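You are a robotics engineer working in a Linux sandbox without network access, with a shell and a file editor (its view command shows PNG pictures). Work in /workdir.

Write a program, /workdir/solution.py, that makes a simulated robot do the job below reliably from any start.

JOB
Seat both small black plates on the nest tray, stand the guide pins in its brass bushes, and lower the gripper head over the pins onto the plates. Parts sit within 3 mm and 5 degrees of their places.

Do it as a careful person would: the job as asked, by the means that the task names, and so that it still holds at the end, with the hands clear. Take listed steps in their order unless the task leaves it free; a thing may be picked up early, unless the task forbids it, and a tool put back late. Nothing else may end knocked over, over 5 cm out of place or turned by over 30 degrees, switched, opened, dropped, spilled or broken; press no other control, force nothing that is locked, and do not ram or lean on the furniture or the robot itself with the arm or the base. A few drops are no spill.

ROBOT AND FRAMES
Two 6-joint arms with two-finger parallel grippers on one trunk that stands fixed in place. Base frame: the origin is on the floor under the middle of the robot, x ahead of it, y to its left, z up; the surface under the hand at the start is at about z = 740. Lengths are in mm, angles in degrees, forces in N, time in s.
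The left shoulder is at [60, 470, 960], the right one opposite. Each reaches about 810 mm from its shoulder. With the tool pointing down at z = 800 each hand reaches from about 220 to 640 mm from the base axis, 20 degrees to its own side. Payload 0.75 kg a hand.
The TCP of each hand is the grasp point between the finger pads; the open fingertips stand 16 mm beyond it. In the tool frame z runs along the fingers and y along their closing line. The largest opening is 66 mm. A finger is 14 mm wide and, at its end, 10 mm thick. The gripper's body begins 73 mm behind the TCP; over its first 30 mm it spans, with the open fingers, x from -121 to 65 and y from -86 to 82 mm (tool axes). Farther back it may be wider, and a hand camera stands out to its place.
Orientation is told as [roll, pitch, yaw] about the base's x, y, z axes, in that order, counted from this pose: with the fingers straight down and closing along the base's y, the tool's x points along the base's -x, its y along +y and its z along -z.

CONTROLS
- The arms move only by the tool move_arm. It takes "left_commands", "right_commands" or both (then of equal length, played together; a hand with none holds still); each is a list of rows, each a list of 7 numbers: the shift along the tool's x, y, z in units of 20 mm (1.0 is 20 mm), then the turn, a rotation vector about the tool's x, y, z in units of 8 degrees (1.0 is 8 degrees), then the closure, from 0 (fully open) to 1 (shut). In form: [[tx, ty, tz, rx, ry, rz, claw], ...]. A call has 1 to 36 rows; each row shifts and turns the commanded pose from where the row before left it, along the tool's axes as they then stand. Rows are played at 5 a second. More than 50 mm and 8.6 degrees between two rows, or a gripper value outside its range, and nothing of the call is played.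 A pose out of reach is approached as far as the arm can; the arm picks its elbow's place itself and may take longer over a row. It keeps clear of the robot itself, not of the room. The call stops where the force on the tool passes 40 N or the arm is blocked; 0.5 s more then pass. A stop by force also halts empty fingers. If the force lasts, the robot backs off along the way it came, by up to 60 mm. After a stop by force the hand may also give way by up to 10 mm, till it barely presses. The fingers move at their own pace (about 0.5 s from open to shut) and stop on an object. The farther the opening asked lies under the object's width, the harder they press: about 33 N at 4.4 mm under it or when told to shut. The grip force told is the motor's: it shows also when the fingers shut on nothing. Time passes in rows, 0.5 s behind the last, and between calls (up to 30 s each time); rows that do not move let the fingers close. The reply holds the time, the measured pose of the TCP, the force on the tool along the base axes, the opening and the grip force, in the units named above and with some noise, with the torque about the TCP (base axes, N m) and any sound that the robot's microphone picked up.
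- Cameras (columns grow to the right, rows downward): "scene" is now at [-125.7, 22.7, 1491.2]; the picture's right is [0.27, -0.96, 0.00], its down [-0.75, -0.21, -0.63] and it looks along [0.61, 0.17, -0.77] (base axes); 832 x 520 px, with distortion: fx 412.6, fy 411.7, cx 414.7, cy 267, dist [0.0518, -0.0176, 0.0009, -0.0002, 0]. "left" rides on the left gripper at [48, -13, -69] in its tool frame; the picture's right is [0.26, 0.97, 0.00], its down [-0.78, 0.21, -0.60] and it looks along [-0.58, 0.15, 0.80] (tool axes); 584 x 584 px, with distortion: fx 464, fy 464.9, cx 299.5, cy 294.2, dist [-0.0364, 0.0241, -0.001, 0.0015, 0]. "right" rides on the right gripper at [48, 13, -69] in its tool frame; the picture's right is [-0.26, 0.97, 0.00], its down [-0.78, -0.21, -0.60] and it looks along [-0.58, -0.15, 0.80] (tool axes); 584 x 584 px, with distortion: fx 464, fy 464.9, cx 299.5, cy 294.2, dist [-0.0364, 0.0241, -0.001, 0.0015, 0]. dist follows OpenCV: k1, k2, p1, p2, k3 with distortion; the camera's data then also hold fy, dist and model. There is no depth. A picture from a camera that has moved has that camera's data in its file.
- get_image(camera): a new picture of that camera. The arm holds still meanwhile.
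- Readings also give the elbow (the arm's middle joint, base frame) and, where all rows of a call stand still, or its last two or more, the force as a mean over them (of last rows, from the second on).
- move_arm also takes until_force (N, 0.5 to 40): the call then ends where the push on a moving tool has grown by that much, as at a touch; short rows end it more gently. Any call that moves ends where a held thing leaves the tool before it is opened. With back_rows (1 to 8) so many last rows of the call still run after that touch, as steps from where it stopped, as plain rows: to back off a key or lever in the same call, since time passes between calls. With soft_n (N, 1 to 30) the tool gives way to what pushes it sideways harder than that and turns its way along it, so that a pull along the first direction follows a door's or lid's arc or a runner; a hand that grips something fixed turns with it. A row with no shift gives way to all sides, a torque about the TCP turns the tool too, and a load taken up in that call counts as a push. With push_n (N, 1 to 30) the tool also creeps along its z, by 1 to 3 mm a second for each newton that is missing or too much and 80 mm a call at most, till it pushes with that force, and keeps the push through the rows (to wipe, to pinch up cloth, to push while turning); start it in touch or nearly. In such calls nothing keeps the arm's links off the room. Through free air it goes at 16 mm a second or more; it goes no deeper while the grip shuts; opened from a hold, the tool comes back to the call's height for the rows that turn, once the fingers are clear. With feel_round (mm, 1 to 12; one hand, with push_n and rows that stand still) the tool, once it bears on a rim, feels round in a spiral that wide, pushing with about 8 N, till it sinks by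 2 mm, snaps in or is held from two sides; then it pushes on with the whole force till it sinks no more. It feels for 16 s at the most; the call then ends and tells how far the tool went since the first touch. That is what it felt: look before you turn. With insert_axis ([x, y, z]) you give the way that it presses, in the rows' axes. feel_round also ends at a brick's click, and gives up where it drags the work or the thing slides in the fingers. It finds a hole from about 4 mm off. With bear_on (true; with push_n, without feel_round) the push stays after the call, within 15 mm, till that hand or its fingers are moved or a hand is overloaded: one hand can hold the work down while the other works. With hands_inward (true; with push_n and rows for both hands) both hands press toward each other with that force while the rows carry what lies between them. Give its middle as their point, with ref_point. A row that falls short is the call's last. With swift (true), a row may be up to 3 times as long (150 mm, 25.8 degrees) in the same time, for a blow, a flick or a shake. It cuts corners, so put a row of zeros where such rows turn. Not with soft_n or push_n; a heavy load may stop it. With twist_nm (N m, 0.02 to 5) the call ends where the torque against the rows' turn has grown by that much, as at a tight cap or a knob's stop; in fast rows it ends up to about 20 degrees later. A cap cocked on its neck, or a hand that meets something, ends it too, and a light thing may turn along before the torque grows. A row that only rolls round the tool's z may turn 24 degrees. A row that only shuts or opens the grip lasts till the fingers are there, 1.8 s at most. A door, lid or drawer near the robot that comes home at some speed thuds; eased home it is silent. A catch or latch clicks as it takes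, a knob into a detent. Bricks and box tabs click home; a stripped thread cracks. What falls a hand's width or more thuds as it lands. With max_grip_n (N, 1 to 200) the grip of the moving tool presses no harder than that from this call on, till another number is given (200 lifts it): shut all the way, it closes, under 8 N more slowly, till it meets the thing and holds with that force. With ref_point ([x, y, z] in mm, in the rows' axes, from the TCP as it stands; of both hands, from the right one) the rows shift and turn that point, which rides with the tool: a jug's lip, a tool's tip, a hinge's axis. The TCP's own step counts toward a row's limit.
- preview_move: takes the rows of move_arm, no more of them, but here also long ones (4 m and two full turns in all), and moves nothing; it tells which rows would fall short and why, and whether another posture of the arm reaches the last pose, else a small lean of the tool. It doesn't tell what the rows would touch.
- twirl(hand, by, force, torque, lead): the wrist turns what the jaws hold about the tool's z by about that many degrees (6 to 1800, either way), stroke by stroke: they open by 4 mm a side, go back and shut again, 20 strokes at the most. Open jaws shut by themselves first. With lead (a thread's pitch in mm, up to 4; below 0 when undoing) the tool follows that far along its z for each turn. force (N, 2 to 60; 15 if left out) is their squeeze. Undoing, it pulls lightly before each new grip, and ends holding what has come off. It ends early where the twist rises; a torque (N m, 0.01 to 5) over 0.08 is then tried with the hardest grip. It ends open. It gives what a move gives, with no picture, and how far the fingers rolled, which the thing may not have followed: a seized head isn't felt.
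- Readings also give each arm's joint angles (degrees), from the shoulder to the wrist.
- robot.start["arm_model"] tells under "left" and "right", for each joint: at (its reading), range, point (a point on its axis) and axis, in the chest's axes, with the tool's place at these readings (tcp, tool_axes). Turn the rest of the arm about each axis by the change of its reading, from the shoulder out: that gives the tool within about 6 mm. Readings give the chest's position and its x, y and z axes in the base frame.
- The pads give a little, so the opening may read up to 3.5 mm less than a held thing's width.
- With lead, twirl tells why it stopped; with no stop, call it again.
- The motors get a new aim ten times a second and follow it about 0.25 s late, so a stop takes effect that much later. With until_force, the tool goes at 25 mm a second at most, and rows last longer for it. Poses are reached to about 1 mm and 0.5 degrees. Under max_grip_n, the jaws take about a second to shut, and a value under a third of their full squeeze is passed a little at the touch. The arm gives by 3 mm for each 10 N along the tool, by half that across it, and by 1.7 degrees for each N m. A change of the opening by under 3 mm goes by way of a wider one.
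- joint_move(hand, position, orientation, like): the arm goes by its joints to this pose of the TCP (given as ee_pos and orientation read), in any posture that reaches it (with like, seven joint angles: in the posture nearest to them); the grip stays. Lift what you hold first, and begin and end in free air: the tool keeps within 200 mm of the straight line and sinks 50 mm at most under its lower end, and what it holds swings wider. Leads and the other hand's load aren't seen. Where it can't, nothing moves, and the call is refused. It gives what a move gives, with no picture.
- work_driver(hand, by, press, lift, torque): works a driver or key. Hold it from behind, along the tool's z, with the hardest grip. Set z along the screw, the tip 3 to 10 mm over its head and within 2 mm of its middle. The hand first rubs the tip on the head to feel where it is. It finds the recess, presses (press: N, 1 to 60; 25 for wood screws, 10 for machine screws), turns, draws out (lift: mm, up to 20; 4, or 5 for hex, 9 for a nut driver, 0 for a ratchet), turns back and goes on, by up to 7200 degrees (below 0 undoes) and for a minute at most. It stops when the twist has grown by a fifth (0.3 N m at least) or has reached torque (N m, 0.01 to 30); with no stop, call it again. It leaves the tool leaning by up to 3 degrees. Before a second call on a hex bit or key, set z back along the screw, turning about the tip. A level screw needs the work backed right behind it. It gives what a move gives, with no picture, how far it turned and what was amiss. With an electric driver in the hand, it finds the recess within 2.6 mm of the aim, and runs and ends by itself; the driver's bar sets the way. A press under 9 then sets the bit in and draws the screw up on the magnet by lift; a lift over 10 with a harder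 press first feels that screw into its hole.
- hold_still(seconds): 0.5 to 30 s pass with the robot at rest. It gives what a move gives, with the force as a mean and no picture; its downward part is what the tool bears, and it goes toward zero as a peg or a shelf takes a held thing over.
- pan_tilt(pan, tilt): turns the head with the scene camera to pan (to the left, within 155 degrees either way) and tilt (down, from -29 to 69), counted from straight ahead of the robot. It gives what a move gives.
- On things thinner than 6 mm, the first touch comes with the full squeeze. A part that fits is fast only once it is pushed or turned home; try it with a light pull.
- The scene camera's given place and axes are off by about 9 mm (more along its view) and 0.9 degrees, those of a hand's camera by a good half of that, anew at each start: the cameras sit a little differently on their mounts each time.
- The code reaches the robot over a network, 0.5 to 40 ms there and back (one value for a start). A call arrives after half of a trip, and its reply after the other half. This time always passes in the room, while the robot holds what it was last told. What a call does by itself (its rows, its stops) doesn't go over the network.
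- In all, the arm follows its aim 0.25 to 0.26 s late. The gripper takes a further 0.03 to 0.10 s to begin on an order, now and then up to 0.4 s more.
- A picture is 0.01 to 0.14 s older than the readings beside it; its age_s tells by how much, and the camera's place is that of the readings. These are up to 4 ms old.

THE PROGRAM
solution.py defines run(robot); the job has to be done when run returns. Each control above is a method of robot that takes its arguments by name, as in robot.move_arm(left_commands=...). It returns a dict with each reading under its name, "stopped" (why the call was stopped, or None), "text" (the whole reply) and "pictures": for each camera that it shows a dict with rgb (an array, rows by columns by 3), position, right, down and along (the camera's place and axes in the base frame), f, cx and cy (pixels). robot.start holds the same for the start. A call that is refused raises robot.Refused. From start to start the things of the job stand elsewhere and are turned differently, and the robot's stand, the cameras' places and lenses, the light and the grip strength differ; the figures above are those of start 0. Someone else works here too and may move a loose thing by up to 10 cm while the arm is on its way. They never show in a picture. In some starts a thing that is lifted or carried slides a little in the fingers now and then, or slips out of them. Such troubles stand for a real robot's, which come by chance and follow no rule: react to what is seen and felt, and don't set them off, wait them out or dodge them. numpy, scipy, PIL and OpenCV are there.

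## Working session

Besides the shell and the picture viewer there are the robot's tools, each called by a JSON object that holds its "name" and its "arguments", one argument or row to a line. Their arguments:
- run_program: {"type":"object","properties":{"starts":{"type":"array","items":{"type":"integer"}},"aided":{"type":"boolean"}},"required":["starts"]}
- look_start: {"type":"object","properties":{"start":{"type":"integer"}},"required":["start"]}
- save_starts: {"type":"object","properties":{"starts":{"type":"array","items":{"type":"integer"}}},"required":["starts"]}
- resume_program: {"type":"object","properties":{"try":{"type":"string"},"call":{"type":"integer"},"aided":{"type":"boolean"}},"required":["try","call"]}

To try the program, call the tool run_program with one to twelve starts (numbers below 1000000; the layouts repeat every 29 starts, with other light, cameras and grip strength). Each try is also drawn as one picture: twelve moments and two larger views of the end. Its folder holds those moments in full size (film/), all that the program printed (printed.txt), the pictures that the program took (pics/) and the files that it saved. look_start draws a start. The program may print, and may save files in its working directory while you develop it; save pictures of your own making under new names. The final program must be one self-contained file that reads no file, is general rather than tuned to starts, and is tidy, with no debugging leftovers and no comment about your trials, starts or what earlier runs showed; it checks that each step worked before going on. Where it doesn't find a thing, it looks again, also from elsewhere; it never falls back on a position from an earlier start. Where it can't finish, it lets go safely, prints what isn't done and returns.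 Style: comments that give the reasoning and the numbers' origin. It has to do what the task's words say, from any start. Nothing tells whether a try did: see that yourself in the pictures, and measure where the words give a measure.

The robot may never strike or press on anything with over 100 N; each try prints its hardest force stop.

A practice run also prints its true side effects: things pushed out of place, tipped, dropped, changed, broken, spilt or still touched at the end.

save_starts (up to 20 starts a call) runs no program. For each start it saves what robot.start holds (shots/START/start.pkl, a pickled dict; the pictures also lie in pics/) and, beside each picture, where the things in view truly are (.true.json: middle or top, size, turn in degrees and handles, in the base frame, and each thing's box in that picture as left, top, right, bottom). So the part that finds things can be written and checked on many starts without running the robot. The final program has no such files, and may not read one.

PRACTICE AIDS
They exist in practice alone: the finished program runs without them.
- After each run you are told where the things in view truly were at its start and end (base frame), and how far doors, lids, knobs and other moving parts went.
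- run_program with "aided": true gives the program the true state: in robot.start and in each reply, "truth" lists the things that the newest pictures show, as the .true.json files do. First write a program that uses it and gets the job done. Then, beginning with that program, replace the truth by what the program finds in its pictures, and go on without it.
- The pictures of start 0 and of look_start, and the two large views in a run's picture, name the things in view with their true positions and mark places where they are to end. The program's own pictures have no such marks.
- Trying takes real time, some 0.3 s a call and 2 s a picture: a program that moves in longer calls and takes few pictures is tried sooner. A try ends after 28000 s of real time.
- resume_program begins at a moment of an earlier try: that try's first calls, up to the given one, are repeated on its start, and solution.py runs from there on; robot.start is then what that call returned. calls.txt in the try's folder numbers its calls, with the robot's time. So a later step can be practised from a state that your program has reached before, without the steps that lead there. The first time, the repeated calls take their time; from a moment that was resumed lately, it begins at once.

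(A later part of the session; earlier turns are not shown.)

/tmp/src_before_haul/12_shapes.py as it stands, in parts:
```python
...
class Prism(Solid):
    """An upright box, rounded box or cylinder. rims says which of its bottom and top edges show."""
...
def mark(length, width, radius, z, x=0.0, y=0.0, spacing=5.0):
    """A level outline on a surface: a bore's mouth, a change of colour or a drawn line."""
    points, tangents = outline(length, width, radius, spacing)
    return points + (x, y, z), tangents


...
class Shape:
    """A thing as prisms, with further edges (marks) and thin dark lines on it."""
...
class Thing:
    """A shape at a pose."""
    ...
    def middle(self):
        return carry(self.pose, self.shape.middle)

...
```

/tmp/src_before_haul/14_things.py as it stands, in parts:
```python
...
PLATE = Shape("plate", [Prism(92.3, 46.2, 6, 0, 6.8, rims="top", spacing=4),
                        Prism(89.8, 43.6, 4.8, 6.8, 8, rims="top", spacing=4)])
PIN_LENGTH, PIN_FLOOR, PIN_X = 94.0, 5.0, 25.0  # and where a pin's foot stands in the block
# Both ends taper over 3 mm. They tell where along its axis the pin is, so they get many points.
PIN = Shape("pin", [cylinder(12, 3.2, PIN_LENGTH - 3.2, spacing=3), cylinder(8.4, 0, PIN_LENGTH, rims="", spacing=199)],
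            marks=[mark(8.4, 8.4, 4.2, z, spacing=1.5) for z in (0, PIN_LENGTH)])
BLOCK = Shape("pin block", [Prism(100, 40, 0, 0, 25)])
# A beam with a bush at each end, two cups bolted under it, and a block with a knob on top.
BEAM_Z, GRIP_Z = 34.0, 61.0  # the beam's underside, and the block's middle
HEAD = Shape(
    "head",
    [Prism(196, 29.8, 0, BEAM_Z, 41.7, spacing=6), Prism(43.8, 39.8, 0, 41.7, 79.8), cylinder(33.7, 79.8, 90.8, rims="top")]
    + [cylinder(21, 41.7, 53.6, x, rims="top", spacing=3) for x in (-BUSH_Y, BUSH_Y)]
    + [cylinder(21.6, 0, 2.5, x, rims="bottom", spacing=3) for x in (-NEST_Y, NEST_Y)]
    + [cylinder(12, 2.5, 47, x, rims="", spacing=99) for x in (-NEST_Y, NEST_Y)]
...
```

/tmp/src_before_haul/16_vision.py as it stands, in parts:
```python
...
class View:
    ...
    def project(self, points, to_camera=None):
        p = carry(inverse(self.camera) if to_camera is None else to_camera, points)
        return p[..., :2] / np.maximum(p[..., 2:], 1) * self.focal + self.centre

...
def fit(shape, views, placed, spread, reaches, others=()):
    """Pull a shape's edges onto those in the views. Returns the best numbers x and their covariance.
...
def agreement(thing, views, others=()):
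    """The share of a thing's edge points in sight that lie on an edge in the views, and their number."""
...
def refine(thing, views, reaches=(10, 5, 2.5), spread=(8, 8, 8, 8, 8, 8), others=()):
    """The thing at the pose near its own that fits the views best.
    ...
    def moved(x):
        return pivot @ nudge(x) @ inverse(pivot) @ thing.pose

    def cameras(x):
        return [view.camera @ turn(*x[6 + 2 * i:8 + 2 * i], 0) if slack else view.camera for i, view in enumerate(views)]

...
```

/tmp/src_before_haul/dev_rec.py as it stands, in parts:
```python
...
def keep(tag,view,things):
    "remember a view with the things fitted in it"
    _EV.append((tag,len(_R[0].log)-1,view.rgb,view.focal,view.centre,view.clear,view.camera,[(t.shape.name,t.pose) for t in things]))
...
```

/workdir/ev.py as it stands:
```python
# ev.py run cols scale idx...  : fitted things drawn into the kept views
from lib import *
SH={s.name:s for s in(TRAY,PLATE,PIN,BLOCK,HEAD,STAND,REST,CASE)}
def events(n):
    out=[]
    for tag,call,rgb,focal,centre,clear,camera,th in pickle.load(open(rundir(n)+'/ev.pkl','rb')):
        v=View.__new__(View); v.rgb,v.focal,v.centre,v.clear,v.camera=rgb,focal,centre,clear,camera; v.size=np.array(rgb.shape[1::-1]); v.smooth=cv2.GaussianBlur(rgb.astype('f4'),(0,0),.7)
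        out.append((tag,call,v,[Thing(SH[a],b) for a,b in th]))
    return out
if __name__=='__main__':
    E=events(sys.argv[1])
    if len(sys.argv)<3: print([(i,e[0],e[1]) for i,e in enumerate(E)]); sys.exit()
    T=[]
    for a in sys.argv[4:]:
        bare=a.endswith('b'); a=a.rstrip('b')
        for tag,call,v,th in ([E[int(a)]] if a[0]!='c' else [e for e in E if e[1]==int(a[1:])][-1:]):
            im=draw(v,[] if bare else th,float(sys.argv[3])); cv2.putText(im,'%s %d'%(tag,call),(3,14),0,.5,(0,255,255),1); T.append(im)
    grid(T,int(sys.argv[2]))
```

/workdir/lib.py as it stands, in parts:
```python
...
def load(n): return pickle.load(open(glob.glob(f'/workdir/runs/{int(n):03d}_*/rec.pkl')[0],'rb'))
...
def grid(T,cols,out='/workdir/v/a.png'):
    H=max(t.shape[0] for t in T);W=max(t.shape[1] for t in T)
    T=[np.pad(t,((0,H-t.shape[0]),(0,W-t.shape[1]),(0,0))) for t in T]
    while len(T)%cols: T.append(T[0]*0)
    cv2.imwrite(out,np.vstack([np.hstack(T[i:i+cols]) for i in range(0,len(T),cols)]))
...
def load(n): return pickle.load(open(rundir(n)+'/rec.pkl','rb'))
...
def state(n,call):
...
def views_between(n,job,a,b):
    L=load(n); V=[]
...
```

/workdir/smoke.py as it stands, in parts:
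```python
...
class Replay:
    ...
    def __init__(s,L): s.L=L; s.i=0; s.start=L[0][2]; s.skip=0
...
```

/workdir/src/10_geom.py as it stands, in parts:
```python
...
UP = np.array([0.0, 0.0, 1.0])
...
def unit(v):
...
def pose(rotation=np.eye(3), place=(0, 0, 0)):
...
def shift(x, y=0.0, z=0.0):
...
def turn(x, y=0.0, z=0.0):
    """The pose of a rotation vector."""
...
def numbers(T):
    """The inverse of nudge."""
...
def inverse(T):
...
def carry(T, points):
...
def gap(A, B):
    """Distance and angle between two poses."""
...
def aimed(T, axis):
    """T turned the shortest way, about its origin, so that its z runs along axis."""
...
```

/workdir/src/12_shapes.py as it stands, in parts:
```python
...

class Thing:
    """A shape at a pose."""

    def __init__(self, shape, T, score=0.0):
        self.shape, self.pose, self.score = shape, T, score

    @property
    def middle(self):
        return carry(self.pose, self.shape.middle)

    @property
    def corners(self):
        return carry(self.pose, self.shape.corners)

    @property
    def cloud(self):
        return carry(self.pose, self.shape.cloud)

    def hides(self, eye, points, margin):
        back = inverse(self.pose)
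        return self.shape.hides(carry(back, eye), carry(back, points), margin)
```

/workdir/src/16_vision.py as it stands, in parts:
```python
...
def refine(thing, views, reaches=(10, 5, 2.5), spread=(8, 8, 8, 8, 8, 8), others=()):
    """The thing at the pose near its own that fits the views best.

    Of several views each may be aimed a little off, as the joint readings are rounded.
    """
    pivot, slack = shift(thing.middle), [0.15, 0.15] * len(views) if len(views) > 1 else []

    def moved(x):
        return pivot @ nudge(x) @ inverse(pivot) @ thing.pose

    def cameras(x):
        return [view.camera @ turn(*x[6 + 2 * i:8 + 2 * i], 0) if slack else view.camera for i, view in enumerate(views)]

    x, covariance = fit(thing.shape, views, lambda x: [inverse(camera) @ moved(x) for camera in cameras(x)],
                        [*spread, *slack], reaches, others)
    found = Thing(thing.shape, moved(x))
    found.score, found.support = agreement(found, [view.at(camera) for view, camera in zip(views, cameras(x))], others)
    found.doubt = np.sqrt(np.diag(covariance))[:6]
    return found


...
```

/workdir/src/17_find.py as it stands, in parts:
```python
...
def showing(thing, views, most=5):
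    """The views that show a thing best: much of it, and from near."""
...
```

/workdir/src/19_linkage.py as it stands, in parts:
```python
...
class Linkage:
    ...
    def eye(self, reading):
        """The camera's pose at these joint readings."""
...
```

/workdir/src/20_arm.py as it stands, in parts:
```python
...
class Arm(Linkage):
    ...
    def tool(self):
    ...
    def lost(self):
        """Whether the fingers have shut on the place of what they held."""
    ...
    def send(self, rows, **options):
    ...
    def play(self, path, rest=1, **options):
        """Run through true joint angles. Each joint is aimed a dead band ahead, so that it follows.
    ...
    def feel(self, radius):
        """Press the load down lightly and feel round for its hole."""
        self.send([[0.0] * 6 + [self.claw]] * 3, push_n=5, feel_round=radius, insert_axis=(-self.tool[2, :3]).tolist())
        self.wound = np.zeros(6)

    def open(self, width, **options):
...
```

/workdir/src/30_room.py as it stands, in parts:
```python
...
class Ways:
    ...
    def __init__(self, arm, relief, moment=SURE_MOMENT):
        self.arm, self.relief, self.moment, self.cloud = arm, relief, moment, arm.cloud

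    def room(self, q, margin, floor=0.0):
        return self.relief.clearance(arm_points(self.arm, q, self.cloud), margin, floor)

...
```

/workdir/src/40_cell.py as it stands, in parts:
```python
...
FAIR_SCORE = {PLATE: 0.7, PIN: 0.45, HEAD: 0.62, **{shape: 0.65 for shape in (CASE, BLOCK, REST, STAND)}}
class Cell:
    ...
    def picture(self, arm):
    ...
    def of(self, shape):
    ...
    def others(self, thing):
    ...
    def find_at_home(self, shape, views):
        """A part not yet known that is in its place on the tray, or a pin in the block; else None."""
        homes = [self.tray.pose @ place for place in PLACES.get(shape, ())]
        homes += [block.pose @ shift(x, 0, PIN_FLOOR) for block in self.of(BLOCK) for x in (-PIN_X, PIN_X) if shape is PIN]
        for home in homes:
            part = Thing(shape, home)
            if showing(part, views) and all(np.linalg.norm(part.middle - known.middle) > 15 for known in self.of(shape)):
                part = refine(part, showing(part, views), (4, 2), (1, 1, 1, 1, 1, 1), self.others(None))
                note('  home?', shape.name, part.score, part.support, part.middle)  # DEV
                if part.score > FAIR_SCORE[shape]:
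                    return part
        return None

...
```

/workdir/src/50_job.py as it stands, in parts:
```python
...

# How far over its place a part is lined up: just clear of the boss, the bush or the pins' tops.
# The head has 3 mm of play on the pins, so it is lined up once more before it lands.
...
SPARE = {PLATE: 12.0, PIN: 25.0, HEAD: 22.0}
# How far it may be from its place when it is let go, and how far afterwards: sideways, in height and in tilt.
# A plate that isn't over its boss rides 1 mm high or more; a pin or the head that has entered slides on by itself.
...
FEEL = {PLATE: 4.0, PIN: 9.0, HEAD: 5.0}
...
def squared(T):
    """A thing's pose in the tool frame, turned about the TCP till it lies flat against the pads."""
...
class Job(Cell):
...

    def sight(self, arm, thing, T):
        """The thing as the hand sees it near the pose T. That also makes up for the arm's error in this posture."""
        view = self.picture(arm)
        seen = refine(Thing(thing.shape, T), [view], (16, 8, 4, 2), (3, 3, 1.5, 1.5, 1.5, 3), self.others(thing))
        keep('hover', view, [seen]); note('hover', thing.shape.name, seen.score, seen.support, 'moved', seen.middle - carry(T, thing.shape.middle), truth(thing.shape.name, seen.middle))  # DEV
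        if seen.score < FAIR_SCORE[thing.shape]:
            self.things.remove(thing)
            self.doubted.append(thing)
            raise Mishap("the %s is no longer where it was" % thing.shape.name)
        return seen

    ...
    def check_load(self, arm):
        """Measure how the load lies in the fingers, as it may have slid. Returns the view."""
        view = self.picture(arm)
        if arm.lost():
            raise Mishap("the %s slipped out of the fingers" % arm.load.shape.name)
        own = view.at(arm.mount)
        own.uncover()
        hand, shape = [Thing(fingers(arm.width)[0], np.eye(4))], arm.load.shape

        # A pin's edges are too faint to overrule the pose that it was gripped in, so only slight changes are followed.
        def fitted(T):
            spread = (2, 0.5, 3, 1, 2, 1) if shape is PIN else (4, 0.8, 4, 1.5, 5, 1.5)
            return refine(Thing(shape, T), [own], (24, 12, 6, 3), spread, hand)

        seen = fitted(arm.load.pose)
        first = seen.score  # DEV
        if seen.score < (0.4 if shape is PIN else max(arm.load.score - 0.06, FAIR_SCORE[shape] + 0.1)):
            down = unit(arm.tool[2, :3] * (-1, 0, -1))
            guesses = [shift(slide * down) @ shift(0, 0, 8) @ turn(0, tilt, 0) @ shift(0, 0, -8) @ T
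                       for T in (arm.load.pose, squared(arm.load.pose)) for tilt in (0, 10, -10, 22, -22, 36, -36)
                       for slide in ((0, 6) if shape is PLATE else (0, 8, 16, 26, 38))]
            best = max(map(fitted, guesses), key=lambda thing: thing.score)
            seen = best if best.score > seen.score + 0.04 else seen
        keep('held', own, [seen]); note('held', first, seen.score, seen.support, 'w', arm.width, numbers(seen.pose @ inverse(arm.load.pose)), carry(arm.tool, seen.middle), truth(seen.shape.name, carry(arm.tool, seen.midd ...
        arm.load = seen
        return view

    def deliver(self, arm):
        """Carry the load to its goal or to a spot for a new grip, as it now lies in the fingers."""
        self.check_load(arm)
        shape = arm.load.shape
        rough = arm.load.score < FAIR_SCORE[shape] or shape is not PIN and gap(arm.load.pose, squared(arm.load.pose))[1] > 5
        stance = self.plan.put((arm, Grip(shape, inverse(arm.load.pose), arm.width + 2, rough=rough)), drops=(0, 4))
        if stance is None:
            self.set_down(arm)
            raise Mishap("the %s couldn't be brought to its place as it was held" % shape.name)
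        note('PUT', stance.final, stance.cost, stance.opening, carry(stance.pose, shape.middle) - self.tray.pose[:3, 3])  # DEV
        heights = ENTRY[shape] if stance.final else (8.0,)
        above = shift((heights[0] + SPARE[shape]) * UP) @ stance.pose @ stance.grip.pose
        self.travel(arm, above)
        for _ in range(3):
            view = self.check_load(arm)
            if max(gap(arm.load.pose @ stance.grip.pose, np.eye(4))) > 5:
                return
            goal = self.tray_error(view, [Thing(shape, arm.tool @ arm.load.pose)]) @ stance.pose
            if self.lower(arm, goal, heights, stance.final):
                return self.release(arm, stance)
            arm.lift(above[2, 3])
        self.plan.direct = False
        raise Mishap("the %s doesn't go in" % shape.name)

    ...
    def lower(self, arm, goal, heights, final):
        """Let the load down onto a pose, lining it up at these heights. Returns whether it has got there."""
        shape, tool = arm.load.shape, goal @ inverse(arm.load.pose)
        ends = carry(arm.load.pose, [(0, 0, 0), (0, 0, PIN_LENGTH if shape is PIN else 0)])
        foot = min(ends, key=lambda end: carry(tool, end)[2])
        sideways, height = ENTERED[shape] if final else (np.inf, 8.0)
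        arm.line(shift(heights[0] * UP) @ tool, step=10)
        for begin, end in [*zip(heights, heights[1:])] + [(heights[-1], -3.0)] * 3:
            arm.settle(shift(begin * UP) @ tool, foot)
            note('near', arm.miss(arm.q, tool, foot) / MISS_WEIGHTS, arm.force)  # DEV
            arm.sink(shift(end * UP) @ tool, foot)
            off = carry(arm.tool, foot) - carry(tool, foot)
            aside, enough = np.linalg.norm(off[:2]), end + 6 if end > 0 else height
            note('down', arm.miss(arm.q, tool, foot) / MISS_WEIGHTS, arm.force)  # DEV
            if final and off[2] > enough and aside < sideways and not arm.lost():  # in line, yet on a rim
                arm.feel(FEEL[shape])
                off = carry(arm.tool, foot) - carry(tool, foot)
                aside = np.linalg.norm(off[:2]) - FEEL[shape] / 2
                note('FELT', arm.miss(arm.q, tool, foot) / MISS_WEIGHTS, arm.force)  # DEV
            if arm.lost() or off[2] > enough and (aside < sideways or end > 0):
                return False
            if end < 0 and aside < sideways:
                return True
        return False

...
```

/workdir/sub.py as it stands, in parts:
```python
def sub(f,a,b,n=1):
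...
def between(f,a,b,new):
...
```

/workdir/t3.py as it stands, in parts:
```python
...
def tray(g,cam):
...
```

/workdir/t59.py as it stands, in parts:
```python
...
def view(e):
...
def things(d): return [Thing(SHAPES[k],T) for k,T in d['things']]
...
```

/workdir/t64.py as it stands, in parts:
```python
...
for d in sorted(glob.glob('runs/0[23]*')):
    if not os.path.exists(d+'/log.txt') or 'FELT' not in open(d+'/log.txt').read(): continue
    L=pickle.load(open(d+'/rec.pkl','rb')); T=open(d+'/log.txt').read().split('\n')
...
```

```bash
cd /workdir; grep -H "MISHAP" runs/02[6-9]*/log.txt runs/030*/log.txt | sed 's/runs\///; s/\/log.txt//' | cut -c1-130; python t59.py; cat > t65.py <<'E'
from t59 import *
R=[]
for d in D:
    H=[e for e in d['ev'] if e['tag']=='hover']; TH=things(d); B=[t for t in TH if t.shape is BLOCK]
    if len(H)<2 or not B or abs(H[0]['pose'][2,2])<.9: continue
    mid=lambda T:carry(T,PIN.middle); x=min((-PIN_X,PIN_X),key=lambda x:np.linalg.norm(mid(B[0].pose@shift(x,0,5))-mid(H[0]['pose'])))
    if np.linalg.norm(mid(B[0].pose@shift(x,0,5))-mid(H[0]['pose']))>8: continue
    me=min([t for t in TH if t.shape is PIN],key=lambda t:np.linalg.norm(t.middle-mid(H[0]['pose'])))
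    out=[]
    for e in H[:2]:
        b=refine(B[0],[view(e)],(12,6,3,2),(2,2,1,.3,.3,1),[t for t in TH if t is not B[0]])
        p=refine(Thing(PIN,b.pose@shift(x,0,5)),[view(e)],(6,3),(.3,)*6,[t for t in TH if t is not me]); out+=[p.score,np.linalg.norm(p.middle-mid(b.pose@shift(x,0,5)))]
    R.append(out)
print(np.percentile(R,[0,5,50,100],axis=0).round(2))
E
python t65.py
```

```text
026_start13:[78] MISHAP the plate is no longer where it was
026_start13:[259] MISHAP the left arm was stopped on its way: stopped in row 4 (left hand): the force on the tool passed its limit
026_start15:[90] MISHAP the plate slipped out of the fingers
026_start17:[128] MISHAP the left arm was stopped on its way: stopped in row 9 (left hand): the held thing left the tool; the comm
026_start7:[165] MISHAP the plate doesn't go in
027_start18:[291] MISHAP the left arm finds no free way
027_start18:[298] MISHAP the left arm finds no free way
027_start18:[303] MISHAP the left arm finds no free way
027_start18:[307] MISHAP the left arm finds no free way
027_start18:[310] MISHAP the left arm finds no free way
027_start18:[313] MISHAP the left arm finds no free way
027_start18:[316] MISHAP the left arm finds no free way
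027_start18:[319] MISHAP the left arm finds no free way
027_start18:[322] MISHAP the left arm finds no free way
027_start18:[325] MISHAP the left arm finds no free way
027_start18:[328] MISHAP the left arm finds no free way
027_start18:[331] MISHAP the left arm finds no free way
027_start18:[334] MISHAP the left arm finds no free way
027_start18:[337] MISHAP the left arm finds no free way
027_start18:[340] MISHAP the left arm finds no free way
027_start18:[343] MISHAP the left arm finds no free way
027_start18:[346] MISHAP the left arm finds no free way
027_start18:[349] MISHAP the left arm finds no free way
027_start18:[352] MISHAP the left arm finds no free way
027_start18:[355] MISHAP the left arm finds no free way
027_start18:[358] MISHAP the left arm finds no free way
027_start18:[361] MISHAP the left arm finds no free way
027_start18:[364] MISHAP the left arm finds no free way
027_start18:[367] MISHAP the left arm finds no free way
027_start18:[370] MISHAP the left arm finds no free way
027_start18:[373] MISHAP the left arm finds no free way
027_start18:[376] MISHAP the left arm finds no free way
027_start18:[379] MISHAP the left arm finds no free way
027_start18:[382] MISHAP the left arm finds no free way
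027_start18:[385] MISHAP the left arm finds no free way
027_start18:[388] MISHAP the left arm finds no free way
027_start18:[391] MISHAP the left arm finds no free way
027_start18:[394] MISHAP the left arm finds no free way
027_start18:[397] MISHAP the left arm finds no free way
027_start18:[400] MISHAP the left arm finds no free way
027_start18:[403] MISHAP the left arm finds no free way
027_start18:[406] MISHAP the left arm finds no free way
027_start18:[409] MISHAP the left arm finds no free way
027_start18:[412] MISHAP the left arm finds no free way
027_start18:[415] MISHAP the left arm finds no free way
027_start18:[418] MISHAP the left arm finds no free way
027_start18:[421] MISHAP the left arm finds no free way
027_start18:[424] MISHAP the left arm finds no free way
027_start18:[427] MISHAP the left arm finds no free way
027_start18:[430] MISHAP the left arm finds no free way
027_start18:[433] MISHAP the left arm finds no free way
027_start19:[114] MISHAP the fingers didn't get hold of the plate
027_start19:[246] MISHAP the right arm finds no free way
027_start19:[249] MISHAP the right arm finds no free way
027_start19:[252] MISHAP the right arm finds no free way
027_start19:[255] MISHAP the right arm finds no free way
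027_start19:[258] MISHAP the right arm finds no free way
027_start19:[261] MISHAP the right arm finds no free way
027_start19:[264] MISHAP the right arm finds no free way
027_start19:[267] MISHAP the right arm finds no free way
027_start19:[270] MISHAP the right arm finds no free way
027_start19:[273] MISHAP the right arm finds no free way
027_start19:[276] MISHAP the right arm finds no free way
027_start19:[279] MISHAP the right arm finds no free way
027_start19:[282] MISHAP the right arm finds no free way
027_start19:[285] MISHAP the right arm finds no free way
027_start19:[288] MISHAP the right arm finds no free way
027_start19:[291] MISHAP the right arm finds no free way
027_start19:[294] MISHAP the right arm finds no free way
027_start19:[297] MISHAP the right arm finds no free way
027_start19:[300] MISHAP the right arm finds no free way
027_start19:[303] MISHAP the right arm finds no free way
027_start19:[306] MISHAP the right arm finds no free way
027_start19:[309] MISHAP the right arm finds no free way
027_start19:[312] MISHAP the right arm finds no free way
027_start19:[315] MISHAP the right arm finds no free way
027_start19:[318] MISHAP the right arm finds no free way
027_start19:[321] MISHAP the right arm finds no free way
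027_start19:[324] MISHAP the right arm finds no free way
027_start19:[327] MISHAP the right arm finds no free way
027_start19:[330] MISHAP the right arm finds no free way
027_start19:[333] MISHAP the right arm finds no free way
027_start19:[336] MISHAP the right arm finds no free way
027_start19:[339] MISHAP the right arm finds no free way
027_start19:[342] MISHAP the right arm finds no free way
027_start19:[345] MISHAP the right arm finds no free way
027_start19:[348] MISHAP the right arm finds no free way
027_start19:[351] MISHAP the right arm finds no free way
027_start19:[354] MISHAP the right arm finds no free way
027_start19:[357] MISHAP the right arm finds no free way
027_start19:[360] MISHAP the right arm finds no free way
027_start19:[363] MISHAP the right arm finds no free way
027_start19:[366] MISHAP the right arm finds no free way
027_start19:[369] MISHAP the right arm finds no free way
027_start19:[372] MISHAP the right arm finds no free way
027_start19:[375] MISHAP the right arm finds no free way
027_start19:[378] MISHAP the right arm finds no free way
027_start19:[381] MISHAP the right arm finds no free way
027_start19:[384] MISHAP the right arm finds no free way
027_start19:[387] MISHAP the right arm finds no free way
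027_start19:[390] MISHAP the right arm finds no free way
027_start19:[393] MISHAP the right arm finds no free way
027_start23:[127] MISHAP the left arm was stopped on its way: stopped in row 4 (left hand): the held thing left the tool; the comm
027_start23:[157] MISHAP the left arm was stopped on its way: stopped in row 17 (left hand): the held thing left the tool; the com
027_start23:[177] MISHAP the plate is no longer where it was
027_start23:[196] MISHAP the plate is no longer where it was
027_start23:[221] MISHAP the plate is no longer where it was
027_start23:[247] MISHAP the plate is no longer where it was
027_start23:[265] MISHAP the plate is no longer where it was
027_start23:[292] MISHAP the plate is no longer where it was
027_start23:[319] MISHAP the plate is no longer where it was
027_start23:[344] MISHAP the plate is no longer where it was
027_start23:[372] MISHAP the plate is no longer where it was
027_start23:[399] MISHAP the plate is no longer where it was
027_start23:[428] MISHAP the plate is no longer where it was
027_start23:[456] MISHAP the plate is no longer where it was
027_start23:[483] MISHAP the plate is no longer where it was
027_start23:[507] MISHAP the plate is no longer where it was
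027_start23:[535] MISHAP the plate is no longer where it was
027_start23:[561] MISHAP the plate is no longer where it was
027_start23:[589] MISHAP the plate is no longer where it was
027_start23:[607] MISHAP the plate is no longer where it was
027_start23:[635] MISHAP the plate is no longer where it was
027_start23:[662] MISHAP the plate is no longer where it was
027_start23:[691] MISHAP the plate is no longer where it was
027_start23:[720] MISHAP the plate is no longer where it was
027_start23:[747] MISHAP the plate is no longer where it was
027_start23:[773] MISHAP the plate is no longer where it was
027_start23:[798] MISHAP the plate is no longer where it was
027_start23:[825] MISHAP the plate is no longer where it was
027_start23:[854] MISHAP the plate is no longer where it was
027_start23:[881] MISHAP the plate is no longer where it was
027_start23:[907] MISHAP the plate is no longer where it was
027_start23:[936] MISHAP the plate is no longer where it was
027_start23:[963] MISHAP the plate is no longer where it was
027_start23:[989] MISHAP the plate is no longer where it was
027_start23:[1016] MISHAP the plate is no longer where it was
027_start23:[1044] MISHAP the plate is no longer where it was
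027_start23:[1062] MISHAP the plate is no longer where it was
027_start23:[1089] MISHAP the plate is no longer where it was
027_start23:[1117] MISHAP the plate is no longer where it was
027_start23:[1144] MISHAP the plate is no longer where it was
027_start23:[1162] MISHAP the plate is no longer where it was
027_start23:[1187] MISHAP the plate is no longer where it was
027_start23:[1206] MISHAP the plate is no longer where it was
027_start23:[1232] MISHAP the plate is no longer where it was
027_start23:[1259] MISHAP the plate is no longer where it was
027_start23:[1287] MISHAP the plate is no longer where it was
027_start23:[1314] MISHAP the plate is no longer where it was
027_start23:[1339] MISHAP the plate is no longer where it was
027_start23:[1365] MISHAP the plate is no longer where it was
027_start23:[1394] MISHAP the plate is no longer where it was
027_start23:[1423] MISHAP the plate is no longer where it was
027_start23:[1451] MISHAP the plate is no longer where it was
027_start23:[1477] MISHAP the plate is no longer where it was
027_start23:[1504] MISHAP the plate is no longer where it was
027_start23:[1532] MISHAP the plate is no longer where it was
027_start23:[1560] MISHAP the plate is no longer where it was
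027_start24:[88] MISHAP the right arm was stopped on its way: stopped in row 10 (right hand): the held thing left the tool; the co
027_start24:[149] MISHAP the plate slipped out of the fingers
027_start24:[172] MISHAP no hand can bring the plate to its place
027_start24:[193] MISHAP no hand can bring the plate to its place
028_start10:[218] MISHAP the left arm was stopped on its way: stopped in row 12 (left hand): the force on the tool passed its limi
028_start25:[121] MISHAP the plate slipped out of the fingers
028_start25:[156] MISHAP the left arm was stopped on its way: stopped in row 9 (left hand): the held thing left the tool; the comm
028_start25:[276] MISHAP the head is no longer where it was
030_start19:[112] MISHAP the plate is no longer where it was
030_start9:[188] MISHAP the pin isn't where it was put
030_start9:[253] MISHAP the fingers didn't get hold of the pin
030_start9:[278] MISHAP the pin is no longer where it was
52 pin far / block near / pin near, less block far; scores
[[-1.3 -0.8 -2.3 -2.5 -0.9 -1.  -3.9 -1.3 -1.2  0.7  0.4]
 [-1.  -0.4 -1.1 -0.8 -0.3 -0.5 -3.  -0.7 -1.   0.8  0.7]
 [-0.5  0.  -0.4 -0.3  0.2  0.1 -1.3  0.  -0.3  0.9  0.8]
 [ 0.   0.4  0.1  0.3  0.6  0.4  0.   0.8  0.8  0.9  0.9]
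 [ 1.2  0.7  0.5  1.7  1.1  0.7  1.1  1.6  1.4  0.9  0.9]]
[[0.48 0.09 0.45 0.08]
 [0.5  0.12 0.48 0.14]
 [0.65 0.33 0.6  0.26]
 [0.81 0.67 0.81 0.62]]
```

```bash
cd /workdir; cat > /tmp/e.py <<'E'
from sub import *
sub('14_things' if 'class Thing' in open('src/14_things.py').read() else '12_shapes','''    def __init__(self, shape, T, score=0.0):
        self.shape, self.pose, self.score = shape, T, score
''','''    def __init__(self, shape, T, score=0.0, support=0):
        self.shape, self.pose = shape, T
        self.score, self.support = score, support  # the share of its edge points that pictures bore out, of how many
''')
sub('16_vision','''    x, covariance = fit(thing.shape, views, lambda x: [inverse(camera) @ moved(x) for camera in cameras(x)],
                        [*spread, *slack], reaches, others)
''','''    x, _ = fit(thing.shape, views, lambda x: [inverse(camera) @ moved(x) for camera in cameras(x)],
               [*spread, *slack], reaches, others)
''')
sub('16_vision','''    found.doubt = np.sqrt(np.diag(covariance))[:6]
''','')
sub('14_things','''PIN_LENGTH, PIN_FLOOR, PIN_X = 94.0, 5.0, 25.0  # and where a pin's foot stands in the block
''','''PIN_LENGTH = 94.0
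''')
sub('14_things','''BLOCK = Shape("pin block", [Prism(100, 40, 0, 0, 25)])
''','''BLOCK = Shape("pin block", [Prism(100, 40, 0, 0, 25)])
HOLES = [shift(x, 0, 5) for x in (-25, 25)]  # where the pins stand in it
''')
sub('40_cell','''        homes += [block.pose @ shift(x, 0, PIN_FLOOR) for block in self.of(BLOCK) for x in (-PIN_X, PIN_X) if shape is PIN]
''','''        homes += [block.pose @ hole for block in self.of(BLOCK) for hole in HOLES if shape is PIN]
''')
sub('50_job','''        view = self.picture(arm)
        seen = refine(Thing(thing.shape, T), [view], (16, 8, 4, 2), (3, 3, 1.5, 1.5, 1.5, 3), self.others(thing))
''','''        view = self.picture(arm)
        seen = self.in_block(Thing(thing.shape, T), view) or refine(
            Thing(thing.shape, T), [view], (16, 8, 4, 2), (3, 3, 1.5, 1.5, 1.5, 3), self.others(thing))
''')
sub('50_job','''    def sight(self, arm, thing, T):
''','''    def in_block(self, pin, view):
        """A pin that stands in the block, placed by the block's edges, as it mirrors what is round it; else None."""
        for block, hole in itertools.product(self.of(BLOCK), HOLES):
            if pin.shape is PIN and np.linalg.norm(carry(block.pose @ hole, PIN.middle) - pin.middle) < 10:
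                seen = refine(block, [view], (12, 6, 3, 2), (2, 2, 1, 0.3, 0.3, 1), self.others(block))
                upright = pose(aimed(pin.pose, pin.pose[2, 2] * UP)[:3, :3]) @ shift(-PIN.middle)
                if seen.score > FAIR_SCORE[BLOCK]:
                    return Thing(PIN, shift(carry(seen.pose @ hole, PIN.middle)) @ upright, seen.score)
        return None

    def sight(self, arm, thing, T):
''')
between('50_job','''        # A pin's edges are too faint''','''        keep('held',''','''        # A pin's edges are too faint to overrule the pose that it was gripped in, or to show a slide along its axis.
        def fitted(T):
            spread = (1, 0.5, 1, 0.5, 1.5, 0.5) if shape is PIN else (4, 0.8, 4, 1.5, 5, 1.5)
            return refine(Thing(shape, T), [own], (24, 12, 6, 3), spread, hand)

        seen = fitted(arm.load.pose)
        first = seen.score  # DEV
        if shape is not PIN and seen.score < max(arm.load.score - 0.06, FAIR_SCORE[shape] + 0.1):
            down = unit(arm.tool[2, :3] * (-1, 0, -1))
            guesses = [shift(slide * down) @ shift(0, 0, 8) @ turn(0, tilt, 0) @ shift(0, 0, -8) @ T
                       for T in (arm.load.pose, squared(arm.load.pose)) for tilt in (0, 10, -10, 22, -22, 36, -36)
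                       for slide in ((0, 6) if shape is PLATE else (0, 8, 16, 26, 38))]
            best = max(map(fitted, guesses), key=lambda thing: thing.score)
            seen = best if best.score > seen.score + 0.04 else seen
''')
sub('50_job','''        rough = arm.load.score < FAIR_SCORE[shape] or shape is not PIN and gap(arm.load.pose, squared(arm.load.pose))[1] > 5
''','''        rough = shape is not PIN and (arm.load.score < FAIR_SCORE[shape] or gap(arm.load.pose, squared(arm.load.pose))[1] > 5)
''')
between('50_job','''# How far over its place''','''# How far it may be from its place''','''# How far over its place a part is lined up: just clear of the boss, the bush or the pins' tops. A pin is first
# lined up higher, in case it has slid down unseen, and the head once more before it lands, as it has 3 mm of play.
ENTRY = {PLATE: (7.0,), PIN: (48.0, 25.0), HEAD: (42.0, 6.0)}
# How much higher it arrives, since it may have slid down in the fingers on the way.
SPARE = {PLATE: 12.0, PIN: 8.0, HEAD: 22.0}
''')
sub('50_job','''                arm.feel(FEEL[shape])
''','''                caught = arm.feel(FEEL[shape])
''')
sub('50_job','''            if arm.lost() or off[2] > enough and (aside''','''                if shape is PIN and caught and aside < sideways:  # its height tells nothing if it has slid
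                    return not arm.lost()
            if arm.lost() or off[2] > enough and (aside''')
sub('20_arm','''        """Press the load down lightly and feel round for its hole."""
        self.send([[0.0] * 6 + [self.claw]] * 3, push_n=5, feel_round=radius, insert_axis=(-self.tool[2, :3]).tolist())
        self.wound = np.zeros(6)
''','''        """Press the load down lightly and feel round for its hole. Returns whether it sank or is held from the sides."""
        self.send([[0.0] * 6 + [self.claw]] * 3, push_n=5, feel_round=radius, insert_axis=(-self.tool[2, :3]).tolist())
        self.wound = np.zeros(6)
        return "it sank" in (self.reply["stopped"] or "")
''')
sub('30_room','''        self.arm, self.relief, self.moment, self.cloud = arm, relief, moment, arm.cloud
''','''        self.arm, self.relief, self.moment, self.cloud = arm, relief, moment, arm.cloud
        if arm.load and arm.load.shape is PIN:  # it may have slid down unseen
            self.cloud = np.vstack([self.cloud, arm.load.cloud - 20 * arm.tool[2, :3]])
''')
E
PYTHONPATH=. python /tmp/e.py; grep -n "doubt\b\|PIN_X\|PIN_FLOOR" src/*; cat sub.py; sed -n '/def check_load/,/def deliver/p' src/50_job.py; cat smoke.py | head -40
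```

```text
def sub(f,a,b,n=1):
    f='/workdir/src/'+f.replace('.py','')+'.py' if '/' not in f else f
    s=open(f).read(); assert s.count(a)>=1,(f,a); open(f,'w').write(s.replace(a,b) if n==0 else s.replace(a,b,n))
def between(f,a,b,new):
    f='/workdir/src/'+f.replace('.py','')+'.py' if '/' not in f else f
    s=open(f).read(); i=s.index(a); j=s.index(b,i) if b else len(s); open(f,'w').write(s[:i]+new+s[j:])
    def check_load(self, arm):
        """Measure how the load lies in the fingers, as it may have slid. Returns the view."""
        view = self.picture(arm)
        if arm.lost():
            raise Mishap("the %s slipped out of the fingers" % arm.load.shape.name)
        own = view.at(arm.mount)
        own.uncover()
        hand, shape = [Thing(fingers(arm.width)[0], np.eye(4))], arm.load.shape

        # A pin's edges are too faint to overrule the pose that it was gripped in, or to show a slide along its axis.
        def fitted(T):
            spread = (1, 0.5, 1, 0.5, 1.5, 0.5) if shape is PIN else (4, 0.8, 4, 1.5, 5, 1.5)
            return refine(Thing(shape, T), [own], (24, 12, 6, 3), spread, hand)

        seen = fitted(arm.load.pose)
        first = seen.score  # DEV
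        if shape is not PIN and seen.score < max(arm.load.score - 0.06, FAIR_SCORE[shape] + 0.1):
            down = unit(arm.tool[2, :3] * (-1, 0, -1))
            guesses = [shift(slide * down) @ shift(0, 0, 8) @ turn(0, tilt, 0) @ shift(0, 0, -8) @ T
                       for T in (arm.load.pose, squared(arm.load.pose)) for tilt in (0, 10, -10, 22, -22, 36, -36)
                       for slide in ((0, 6) if shape is PLATE else (0, 8, 16, 26, 38))]
            best = max(map(fitted, guesses), key=lambda thing: thing.score)
            seen = best if best.score > seen.score + 0.04 else seen
        keep('held', own, [seen]); note('held', first, seen.score, seen.support, 'w', arm.width, numbers(seen.pose @ inverse(arm.load.pose)), carry(arm.tool, seen.middle), truth(seen.shape.name, carry(arm.tool, seen.middle)))  # DEV
        arm.load = seen
        return view

    def deliver(self, arm):
# replay a recorded run against the present code till the calls differ
from lib import *
class End(BaseException): pass
class Replay:
    class Refused(Exception): pass
    def __init__(s,L): s.L=L; s.i=0; s.start=L[0][2]; s.skip=0
    def __getattr__(s,n):
        def f(**k):
            if n=='hold_still' and s.L[s.i+1][0]!=n: return [r for _,_,r in s.L[:s.i+1] if 'left_ee_pos' in r and _!='get_image'][-1]
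            while s.i+1<len(s.L) and s.L[s.i+1][0]!=n and s.L[s.i+1][0]!='get_image': s.i+=1; s.skip+=1
            if s.i+1>=len(s.L): raise End('end')
            if s.L[s.i+1][0]!=n: s.skip+=1; return [r for _,_,r in s.L[:s.i+1] if 'left_ee_pos' in r and _!='get_image'][-1] if s.skip<60 else (_ for _ in ()).throw(End('diverged'))
            s.i+=1; return s.L[s.i][2]
        return f
r=Replay(load(sys.argv[1]))
try: run(r)
except End as e: print(e)
print('reached call',r.i,'of',len(r.L),'skips',r.skip)
```

```bash
cd /workdir; cat t53.py; python t53.py 2>&1 | tail -20
```

```text
from ev import *
job=state('27.23',171); V=views_between('27.23',job,158,330); job.things=[t for t in job.things if not(t.shape is PLATE and t.middle[1]<0)]
best=None
for yaw in(97,): 
  for tl in(15,-15):
    t=Thing(PLATE,shift(422,211,755)@turn(0,0,yaw)@turn(0,tl,0)@shift(-PLATE.middle)); W=showing(t,V); r=refine(t,W,(12,8,4,2),others=job.others(None)); print(tl,r.score,r.support,r.middle,numbers(r.pose)[3:])
    if best is None or r.score>best.score: best=r
def band(t,v,inset,z):
    P=carry(t.pose,outline(92.3-2*inset,46.2-2*inset,max(6-inset,1),2)[0]+(0,0,z)); u=v.project(P); ok=v.shows(u)
    return v.colours(u[ok][None])[0].mean(1)
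def stat(t,v):
    rim=np.max([band(t,v,.6,7.4)],0); face=band(t,v,4,8)
    return np.percentile(rim,[25,50,75]).round(),np.percentile(face,[25,50,75]).round()
for v in showing(best,V,8): print('upset',stat(best,v),agreement(best,[v]))
grid([cv2.resize(draw(v,[best],3,crop=15),None,fx=1,fy=1) for v in showing(best,V,3)],3)
S=[]
for d in sorted(glob.glob('runs/02[4-8]_*/ev.pkl')):
    n='%d.%s'%(int(d[5:8]),d.split('start')[1].split('/')[0])
    for tag,c,v,th in events(n):
        if tag=='hover' and th[0].shape is PLATE and agreement(th[0],[v])[0]>.7:
            a,b=stat(th[0],v); S.append((a[1]-b[1],a[2]-b[1],a[1]/b[1],a[1],b[1],n,c))
S.sort(); print(len(S)); [print(s) for s in S[:10]]; print(np.percentile([s[0] for s in S],[5,25,50,95]))
upset (array([18., 27., 84.]), array([ 21.,  39., 120.])) (np.float64(0.23622047244094488), 122)
upset (array([17., 33., 62.]), array([ 18.,  36., 106.])) (np.float64(0.3387096774193548), 119)
upset (array([28., 43., 71.]), array([ 17.,  35., 121.])) (np.float64(0.48), 120)
upset (array([15., 36., 49.]), array([16., 28., 91.])) (np.float64(0.4098360655737705), 117)
upset (array([ 82., 100., 163.]), array([ 29.,  54., 137.])) (np.float64(0.296875), 123)
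upset (array([ 65.,  81., 134.]), array([24., 44., 82.])) (np.float64(0.20512820512820512), 112)
upset (array([ 82.,  96., 147.]), array([26., 46., 97.])) (np.float64(0.3559322033898305), 113)
upset (array([ 85., 103., 175.]), array([26., 48., 93.])) (np.float64(0.38461538461538464), 112)
211
(np.float64(-23.0), np.float64(2.0), np.float64(0.8257575757575758), np.float64(109.0), np.float64(132.0), '27.22', 117)
(np.float64(-20.0), np.float64(-6.0), np.float64(0.8347107438016529), np.float64(101.0), np.float64(121.0), '26.14', 77)
(np.float64(-18.0), np.float64(-10.0), np.float64(0.8461538461538461), np.float64(99.0), np.float64(117.0), '24.6', 108)
(np.float64(-11.0), np.float64(-6.0), np.float64(0.8921568627450981), np.float64(91.0), np.float64(102.0), '27.20', 77)
(np.float64(-8.0), np.float64(7.0), np.float64(0.9279279279279279), np.float64(103.0), np.float64(111.0), '26.13', 96)
(np.float64(-6.0), np.float64(-3.0), np.float64(0.9508196721311475), np.float64(116.0), np.float64(122.0), '24.12', 749)
(np.float64(-3.0), np.float64(15.0), np.float64(0.9651162790697675), np.float64(83.0), np.float64(86.0), '27.18', 166)
(np.float64(-2.0), np.float64(3.0), np.float64(0.981651376146789), np.float64(107.0), np.float64(109.0), '24.12', 413)
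(np.float64(-1.0), np.float64(3.0), np.float64(0.9906542056074766), np.float64(106.0), np.float64(107.0), '24.12', 649)
(np.float64(-1.0), np.float64(4.0), np.float64(0.9915254237288136), np.float64(117.0), np.float64(118.0), '24.12', 846)
[ 0.5 31.5 44.  57. ]
```

```bash
cd /workdir; cat > t66.py <<'E'
from ev import *
job=state('27.23',171); V=views_between('27.23',job,158,330)
L=load('27.23')
for c in (171,177,196,300):
    while L[c][0]!='get_image': c+=1
    print(c,[(t['centre'],t['yaw'],t['tilt']) for t in L[c][2]['truth'] if 'plate' in t['name'] and 'rest' not in t['name']])
print([(t.shape.name,t.middle.round()) for t in job.things], job.tray.middle)
E
python t66.py; grep -n "found plate" runs/027_start23/log.txt | head -8
```

```text
171 [([418.0, 207.0, 756.0], 7.0, 165), ([315.0, 208.0, 772.0], 90.0, 0)]
177 [([418.0, 207.0, 756.0], 7.0, 165), ([315.0, 208.0, 772.0], 90.0, 0)]
196 [([418.0, 207.0, 756.0], 7.0, 165), ([315.0, 208.0, 772.0], 90.0, 0)]
303 [([418.0, 207.0, 756.0], 7.0, 165), ([315.0, 208.0, 772.0], 90.0, 0)]
[('head', array([527.,  -4., 786.])), ('case', array([ 448., -100.,  748.])), ('case', array([ 325., -105.,  748.])), ('pin block', array([346.,  71., 753.])), ('rest', array([460., 121., 748.])), ('stand', array([558., 252., 761.])), ('pin', array([371.,  68., 792.])), ('pin', array([321.,  74., 792.])), ('plate', array([318., 211., 772.])), ('plate', array([448., -87., 763.]))] [317.98 243.48 756.99]
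5:[70]   found plate 0.85 [317.3 -32.4 751.2] [   8.4  -28.2 -145. ] ([310.0, -35.0, 752.0], -58.0, 22)
8:[70]   found plate 0.84 [589.2 110.3 741.7] [  0.2  -0.2 112.1] ([584.0, 103.0, 744.0], -159.0, 0)
56:[140]   found plate 0.90 [562.4  94.5 743.1] [ -0.2  -3.6 138.3] ([557.0, 87.0, 744.0], -132.0, 0)
75:[171]   found plate 0.81 [447.7 -86.8 763. ] [-2.1  2.1 88.1] ([418.0, 207.0, 756.0], 7.0, 165)
89:[190]   found plate 0.90 [419.6 211.6 755.6] [-12.3  11.4  96.9] ([418.0, 207.0, 756.0], 7.0, 165)
```

```bash
cd /workdir; cat > t66.py <<'E'
from ev import *
job=state('27.23',171); V=views_between('27.23',job,158,500); job.things=job.things[:-1]
FLIP=shift(0,0,8)@turn(180,0,0)
under=Shape('plate',PLATE.solids[:1]); 
T=shift(419.6,211.6,755.6)@turn(-12.3,11.4,96.9)@shift(-PLATE.middle)
t=Thing(PLATE,T); W=showing(t,V,8); r=refine(t,W,(6,4,2),others=job.others(None)); print(r.score,r.middle,numbers(r.pose)[3:])
def crop(v,t,s=3):
    u=v.project(t.corners); a=np.maximum(u.min(0)-12,0).astype(int); b=(u.max(0)+12).astype(int)
    return cv2.resize(v.rgb[a[1]:b[1],a[0]:b[0],::-1],None,fx=s,fy=s,interpolation=cv2.INTER_CUBIC)
W=showing(r,V,40); W=[W[i] for i in (0,1,len(W)//2,len(W)-1)]
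grid([crop(v,r,min(4,600/np.ptp(v.project(r.corners),axis=0).max())) for v in W],2)
pickle.dump(r.pose,open('/tmp/upset.pkl','wb'))
E
python t66.py
```

```text
0.5149253731343284 [420.23 211.41 755.43] [-12.21   9.43  96.58]
```

View /workdir/v/a.png

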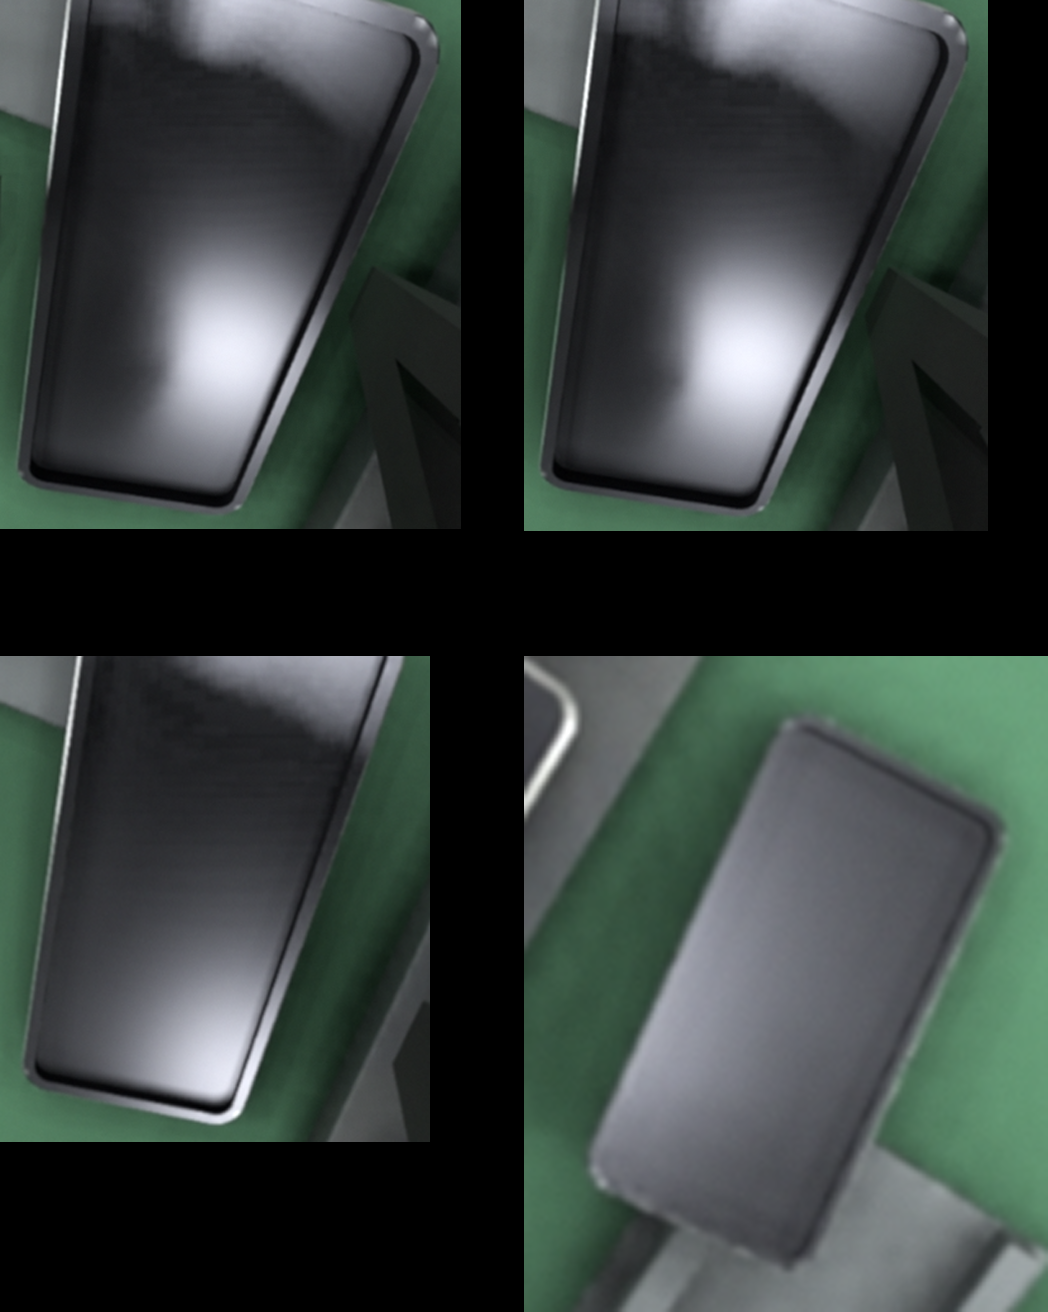

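```bash
cd /workdir; cat > t67.py <<'E'
from ev import *
job=state('27.23',171); V=views_between('27.23',job,158,700); job.things=job.things[:-1]
FLIP=shift(0,0,8)@turn(180,0,0)
def under(inset,depth,floor=True,out=0):
    L,W=92.3-2*inset,46.2-2*inset
    walls=[Prism(L-6,inset,0,0,depth,y=s*(W+inset)/2,rims='',spacing=99) for s in(1,-1)]+[Prism(inset,W-6,0,0,depth,x=s*(L+inset)/2,rims='',spacing=99) for s in(1,-1)]
    return Shape('plate',[Prism(92.3,46.2,6,depth,6.8,rims='',spacing=99)]+walls,marks=[mark(92.3-2*out,46.2-2*out,6,0,spacing=4),mark(L,W,6-inset,0,spacing=4)]+[mark(L,W,6-inset,depth,spacing=4)]*floor)
T=pickle.load(open('/tmp/upset.pkl','rb'))@FLIP
t=Thing(PLATE,T); W=showing(t,V,80); dist=[np.linalg.norm(v.camera[:3,3]-t.middle) for v in W]; print(np.round(dist))
near=[v for v,d in zip(W,dist) if d<220]; near=near[::max(len(near)//5,1)]
if __name__=='__main__':
  for out in (0,.3):
    for inset in (1.8,2.1,2.4,2.7,3.0):
      print(out,inset,[round(float(np.mean([refine(Thing(under(inset,depth,depth>1,out),T),[v],(16,8,4,2),(3,3,1.5,1.5,1.5,3),job.others(None)).score for v in near])),2) for depth in (1,2.5,3,3.5,4,5)])
E
python t67.py
```

```text
[ 96.  97.  97.  94.  96.  96.  96.  96.  96.  97.  95.  96.  94.  94.  94.  94.  99. 147. 144. 147. 146. 146. 143. 140. 143. 141. 143. 143. 143. 143. 143. 141. 140. 142. 138. 140. 142.
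 341. 341. 341. 342. 342. 342. 343. 343. 343. 343. 343. 343. 343. 343. 343. 343. 344. 344. 344. 344. 344. 344. 344. 344. 345. 345. 345. 345. 345. 345. 345. 345. 346. 346. 346. 346. 346.
 347. 347. 347. 347. 347. 347.]
0 1.8 [0.69, 0.64, 0.68, 0.7, 0.71, 0.67]
0 2.1 [0.87, 0.69, 0.74, 0.81, 0.78, 0.73]
0 2.4 [0.88, 0.77, 0.83, 0.86, 0.82, 0.77]
0 2.7 [0.89, 0.76, 0.84, 0.81, 0.76, 0.7]
0 3.0 [0.65, 0.6, 0.6, 0.61, 0.55, 0.5]
0.3 1.8 [0.46, 0.57, 0.58, 0.58, 0.61, 0.57]
0.3 2.1 [0.7, 0.63, 0.67, 0.72, 0.7, 0.69]
0.3 2.4 [0.91, 0.7, 0.74, 0.83, 0.81, 0.74]
0.3 2.7 [0.89, 0.77, 0.82, 0.85, 0.81, 0.77]
0.3 3.0 [0.88, 0.75, 0.82, 0.78, 0.74, 0.67]
```

```bash
cd /workdir; cat > t68.py <<'E'
from t67 import *
U=under(2.5,3.5); U0=under(2.5,3.5,False)
def both(T,v,others=()):
    "T: pose with the upper face as top"
    return [refine(Thing(s,T@F),[v],(16,8,4,2),(3,3,1.5,1.5,1.5,3),others).score for s,F in ((PLATE,np.eye(4)),(U,FLIP),(U0,FLIP))]
A=np.array([both(T@FLIP,v,job.others(None)) for v,d in zip(W,dist) if d<220]); print('upset near',len(A)); print(np.percentile(np.c_[A,A[:,1]-A[:,0]],[0,10,50,90,100],axis=0))
far=[v for v,d in zip(W,dist) if d>220]
print('upset far',[[round(refine(Thing(s,T@F),vs,(8,4,2),(6,6,4,8,8,6),job.others(None)).score,2) for s,F in ((PLATE,FLIP),(U,np.eye(4)),(U0,np.eye(4)))] for vs in (far[:3],far[10:13],far[::11],far[::15])])
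S=[]
for d in sorted(glob.glob('runs/02[4-8]_*/ev.pkl')):
    n='%d.%s'%(int(d[5:8]),d.split('start')[1].split('/')[0])
    if n=='27.23': continue
    for tag,c,v,th in events(n):
        if tag=='hover' and th[0].shape is PLATE and agreement(th[0],[v])[0]>.7: S.append(both(th[0].pose,v))
A=np.array(S); print('upright near',len(A)); print(np.percentile(np.c_[A,A[:,1]-A[:,0]],[0,10,50,90,99,100],axis=0))
E
python t68.py | tail -22
```

```text
[ 96.  97.  97.  94.  96.  96.  96.  96.  96.  97.  95.  96.  94.  94.  94.  94.  99. 147. 144. 147. 146. 146. 143. 140. 143. 141. 143. 143. 143. 143. 143. 141. 140. 142. 138. 140. 142.
 341. 341. 341. 342. 342. 342. 343. 343. 343. 343. 343. 343. 343. 343. 343. 343. 344. 344. 344. 344. 344. 344. 344. 344. 345. 345. 345. 345. 345. 345. 345. 345. 346. 346. 346. 346. 346.
 347. 347. 347. 347. 347. 347.]
upset near 37
[[0.51 0.79 0.85 0.07]
 [0.52 0.8  0.88 0.1 ]
 [0.66 0.86 0.91 0.22]
 [0.79 0.91 0.93 0.28]
 [0.83 0.94 0.94 0.34]]
upset far [[np.float64(0.77), np.float64(0.73), np.float64(0.8)], [np.float64(0.75), np.float64(0.75), np.float64(0.81)], [np.float64(0.7), np.float64(0.7), np.float64(0.79)], [np.float64(0.72), np.float64(0.71), np.float64(0.77)]]
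upright near 158
[[ 0.77  0.28  0.4  -0.63]
 [ 0.82  0.34  0.45 -0.55]
 [ 0.91  0.43  0.49 -0.47]
 [ 0.95  0.52  0.59 -0.37]
 [ 0.96  0.57  0.65 -0.28]
 [ 0.96  0.58  0.67 -0.24]]
```

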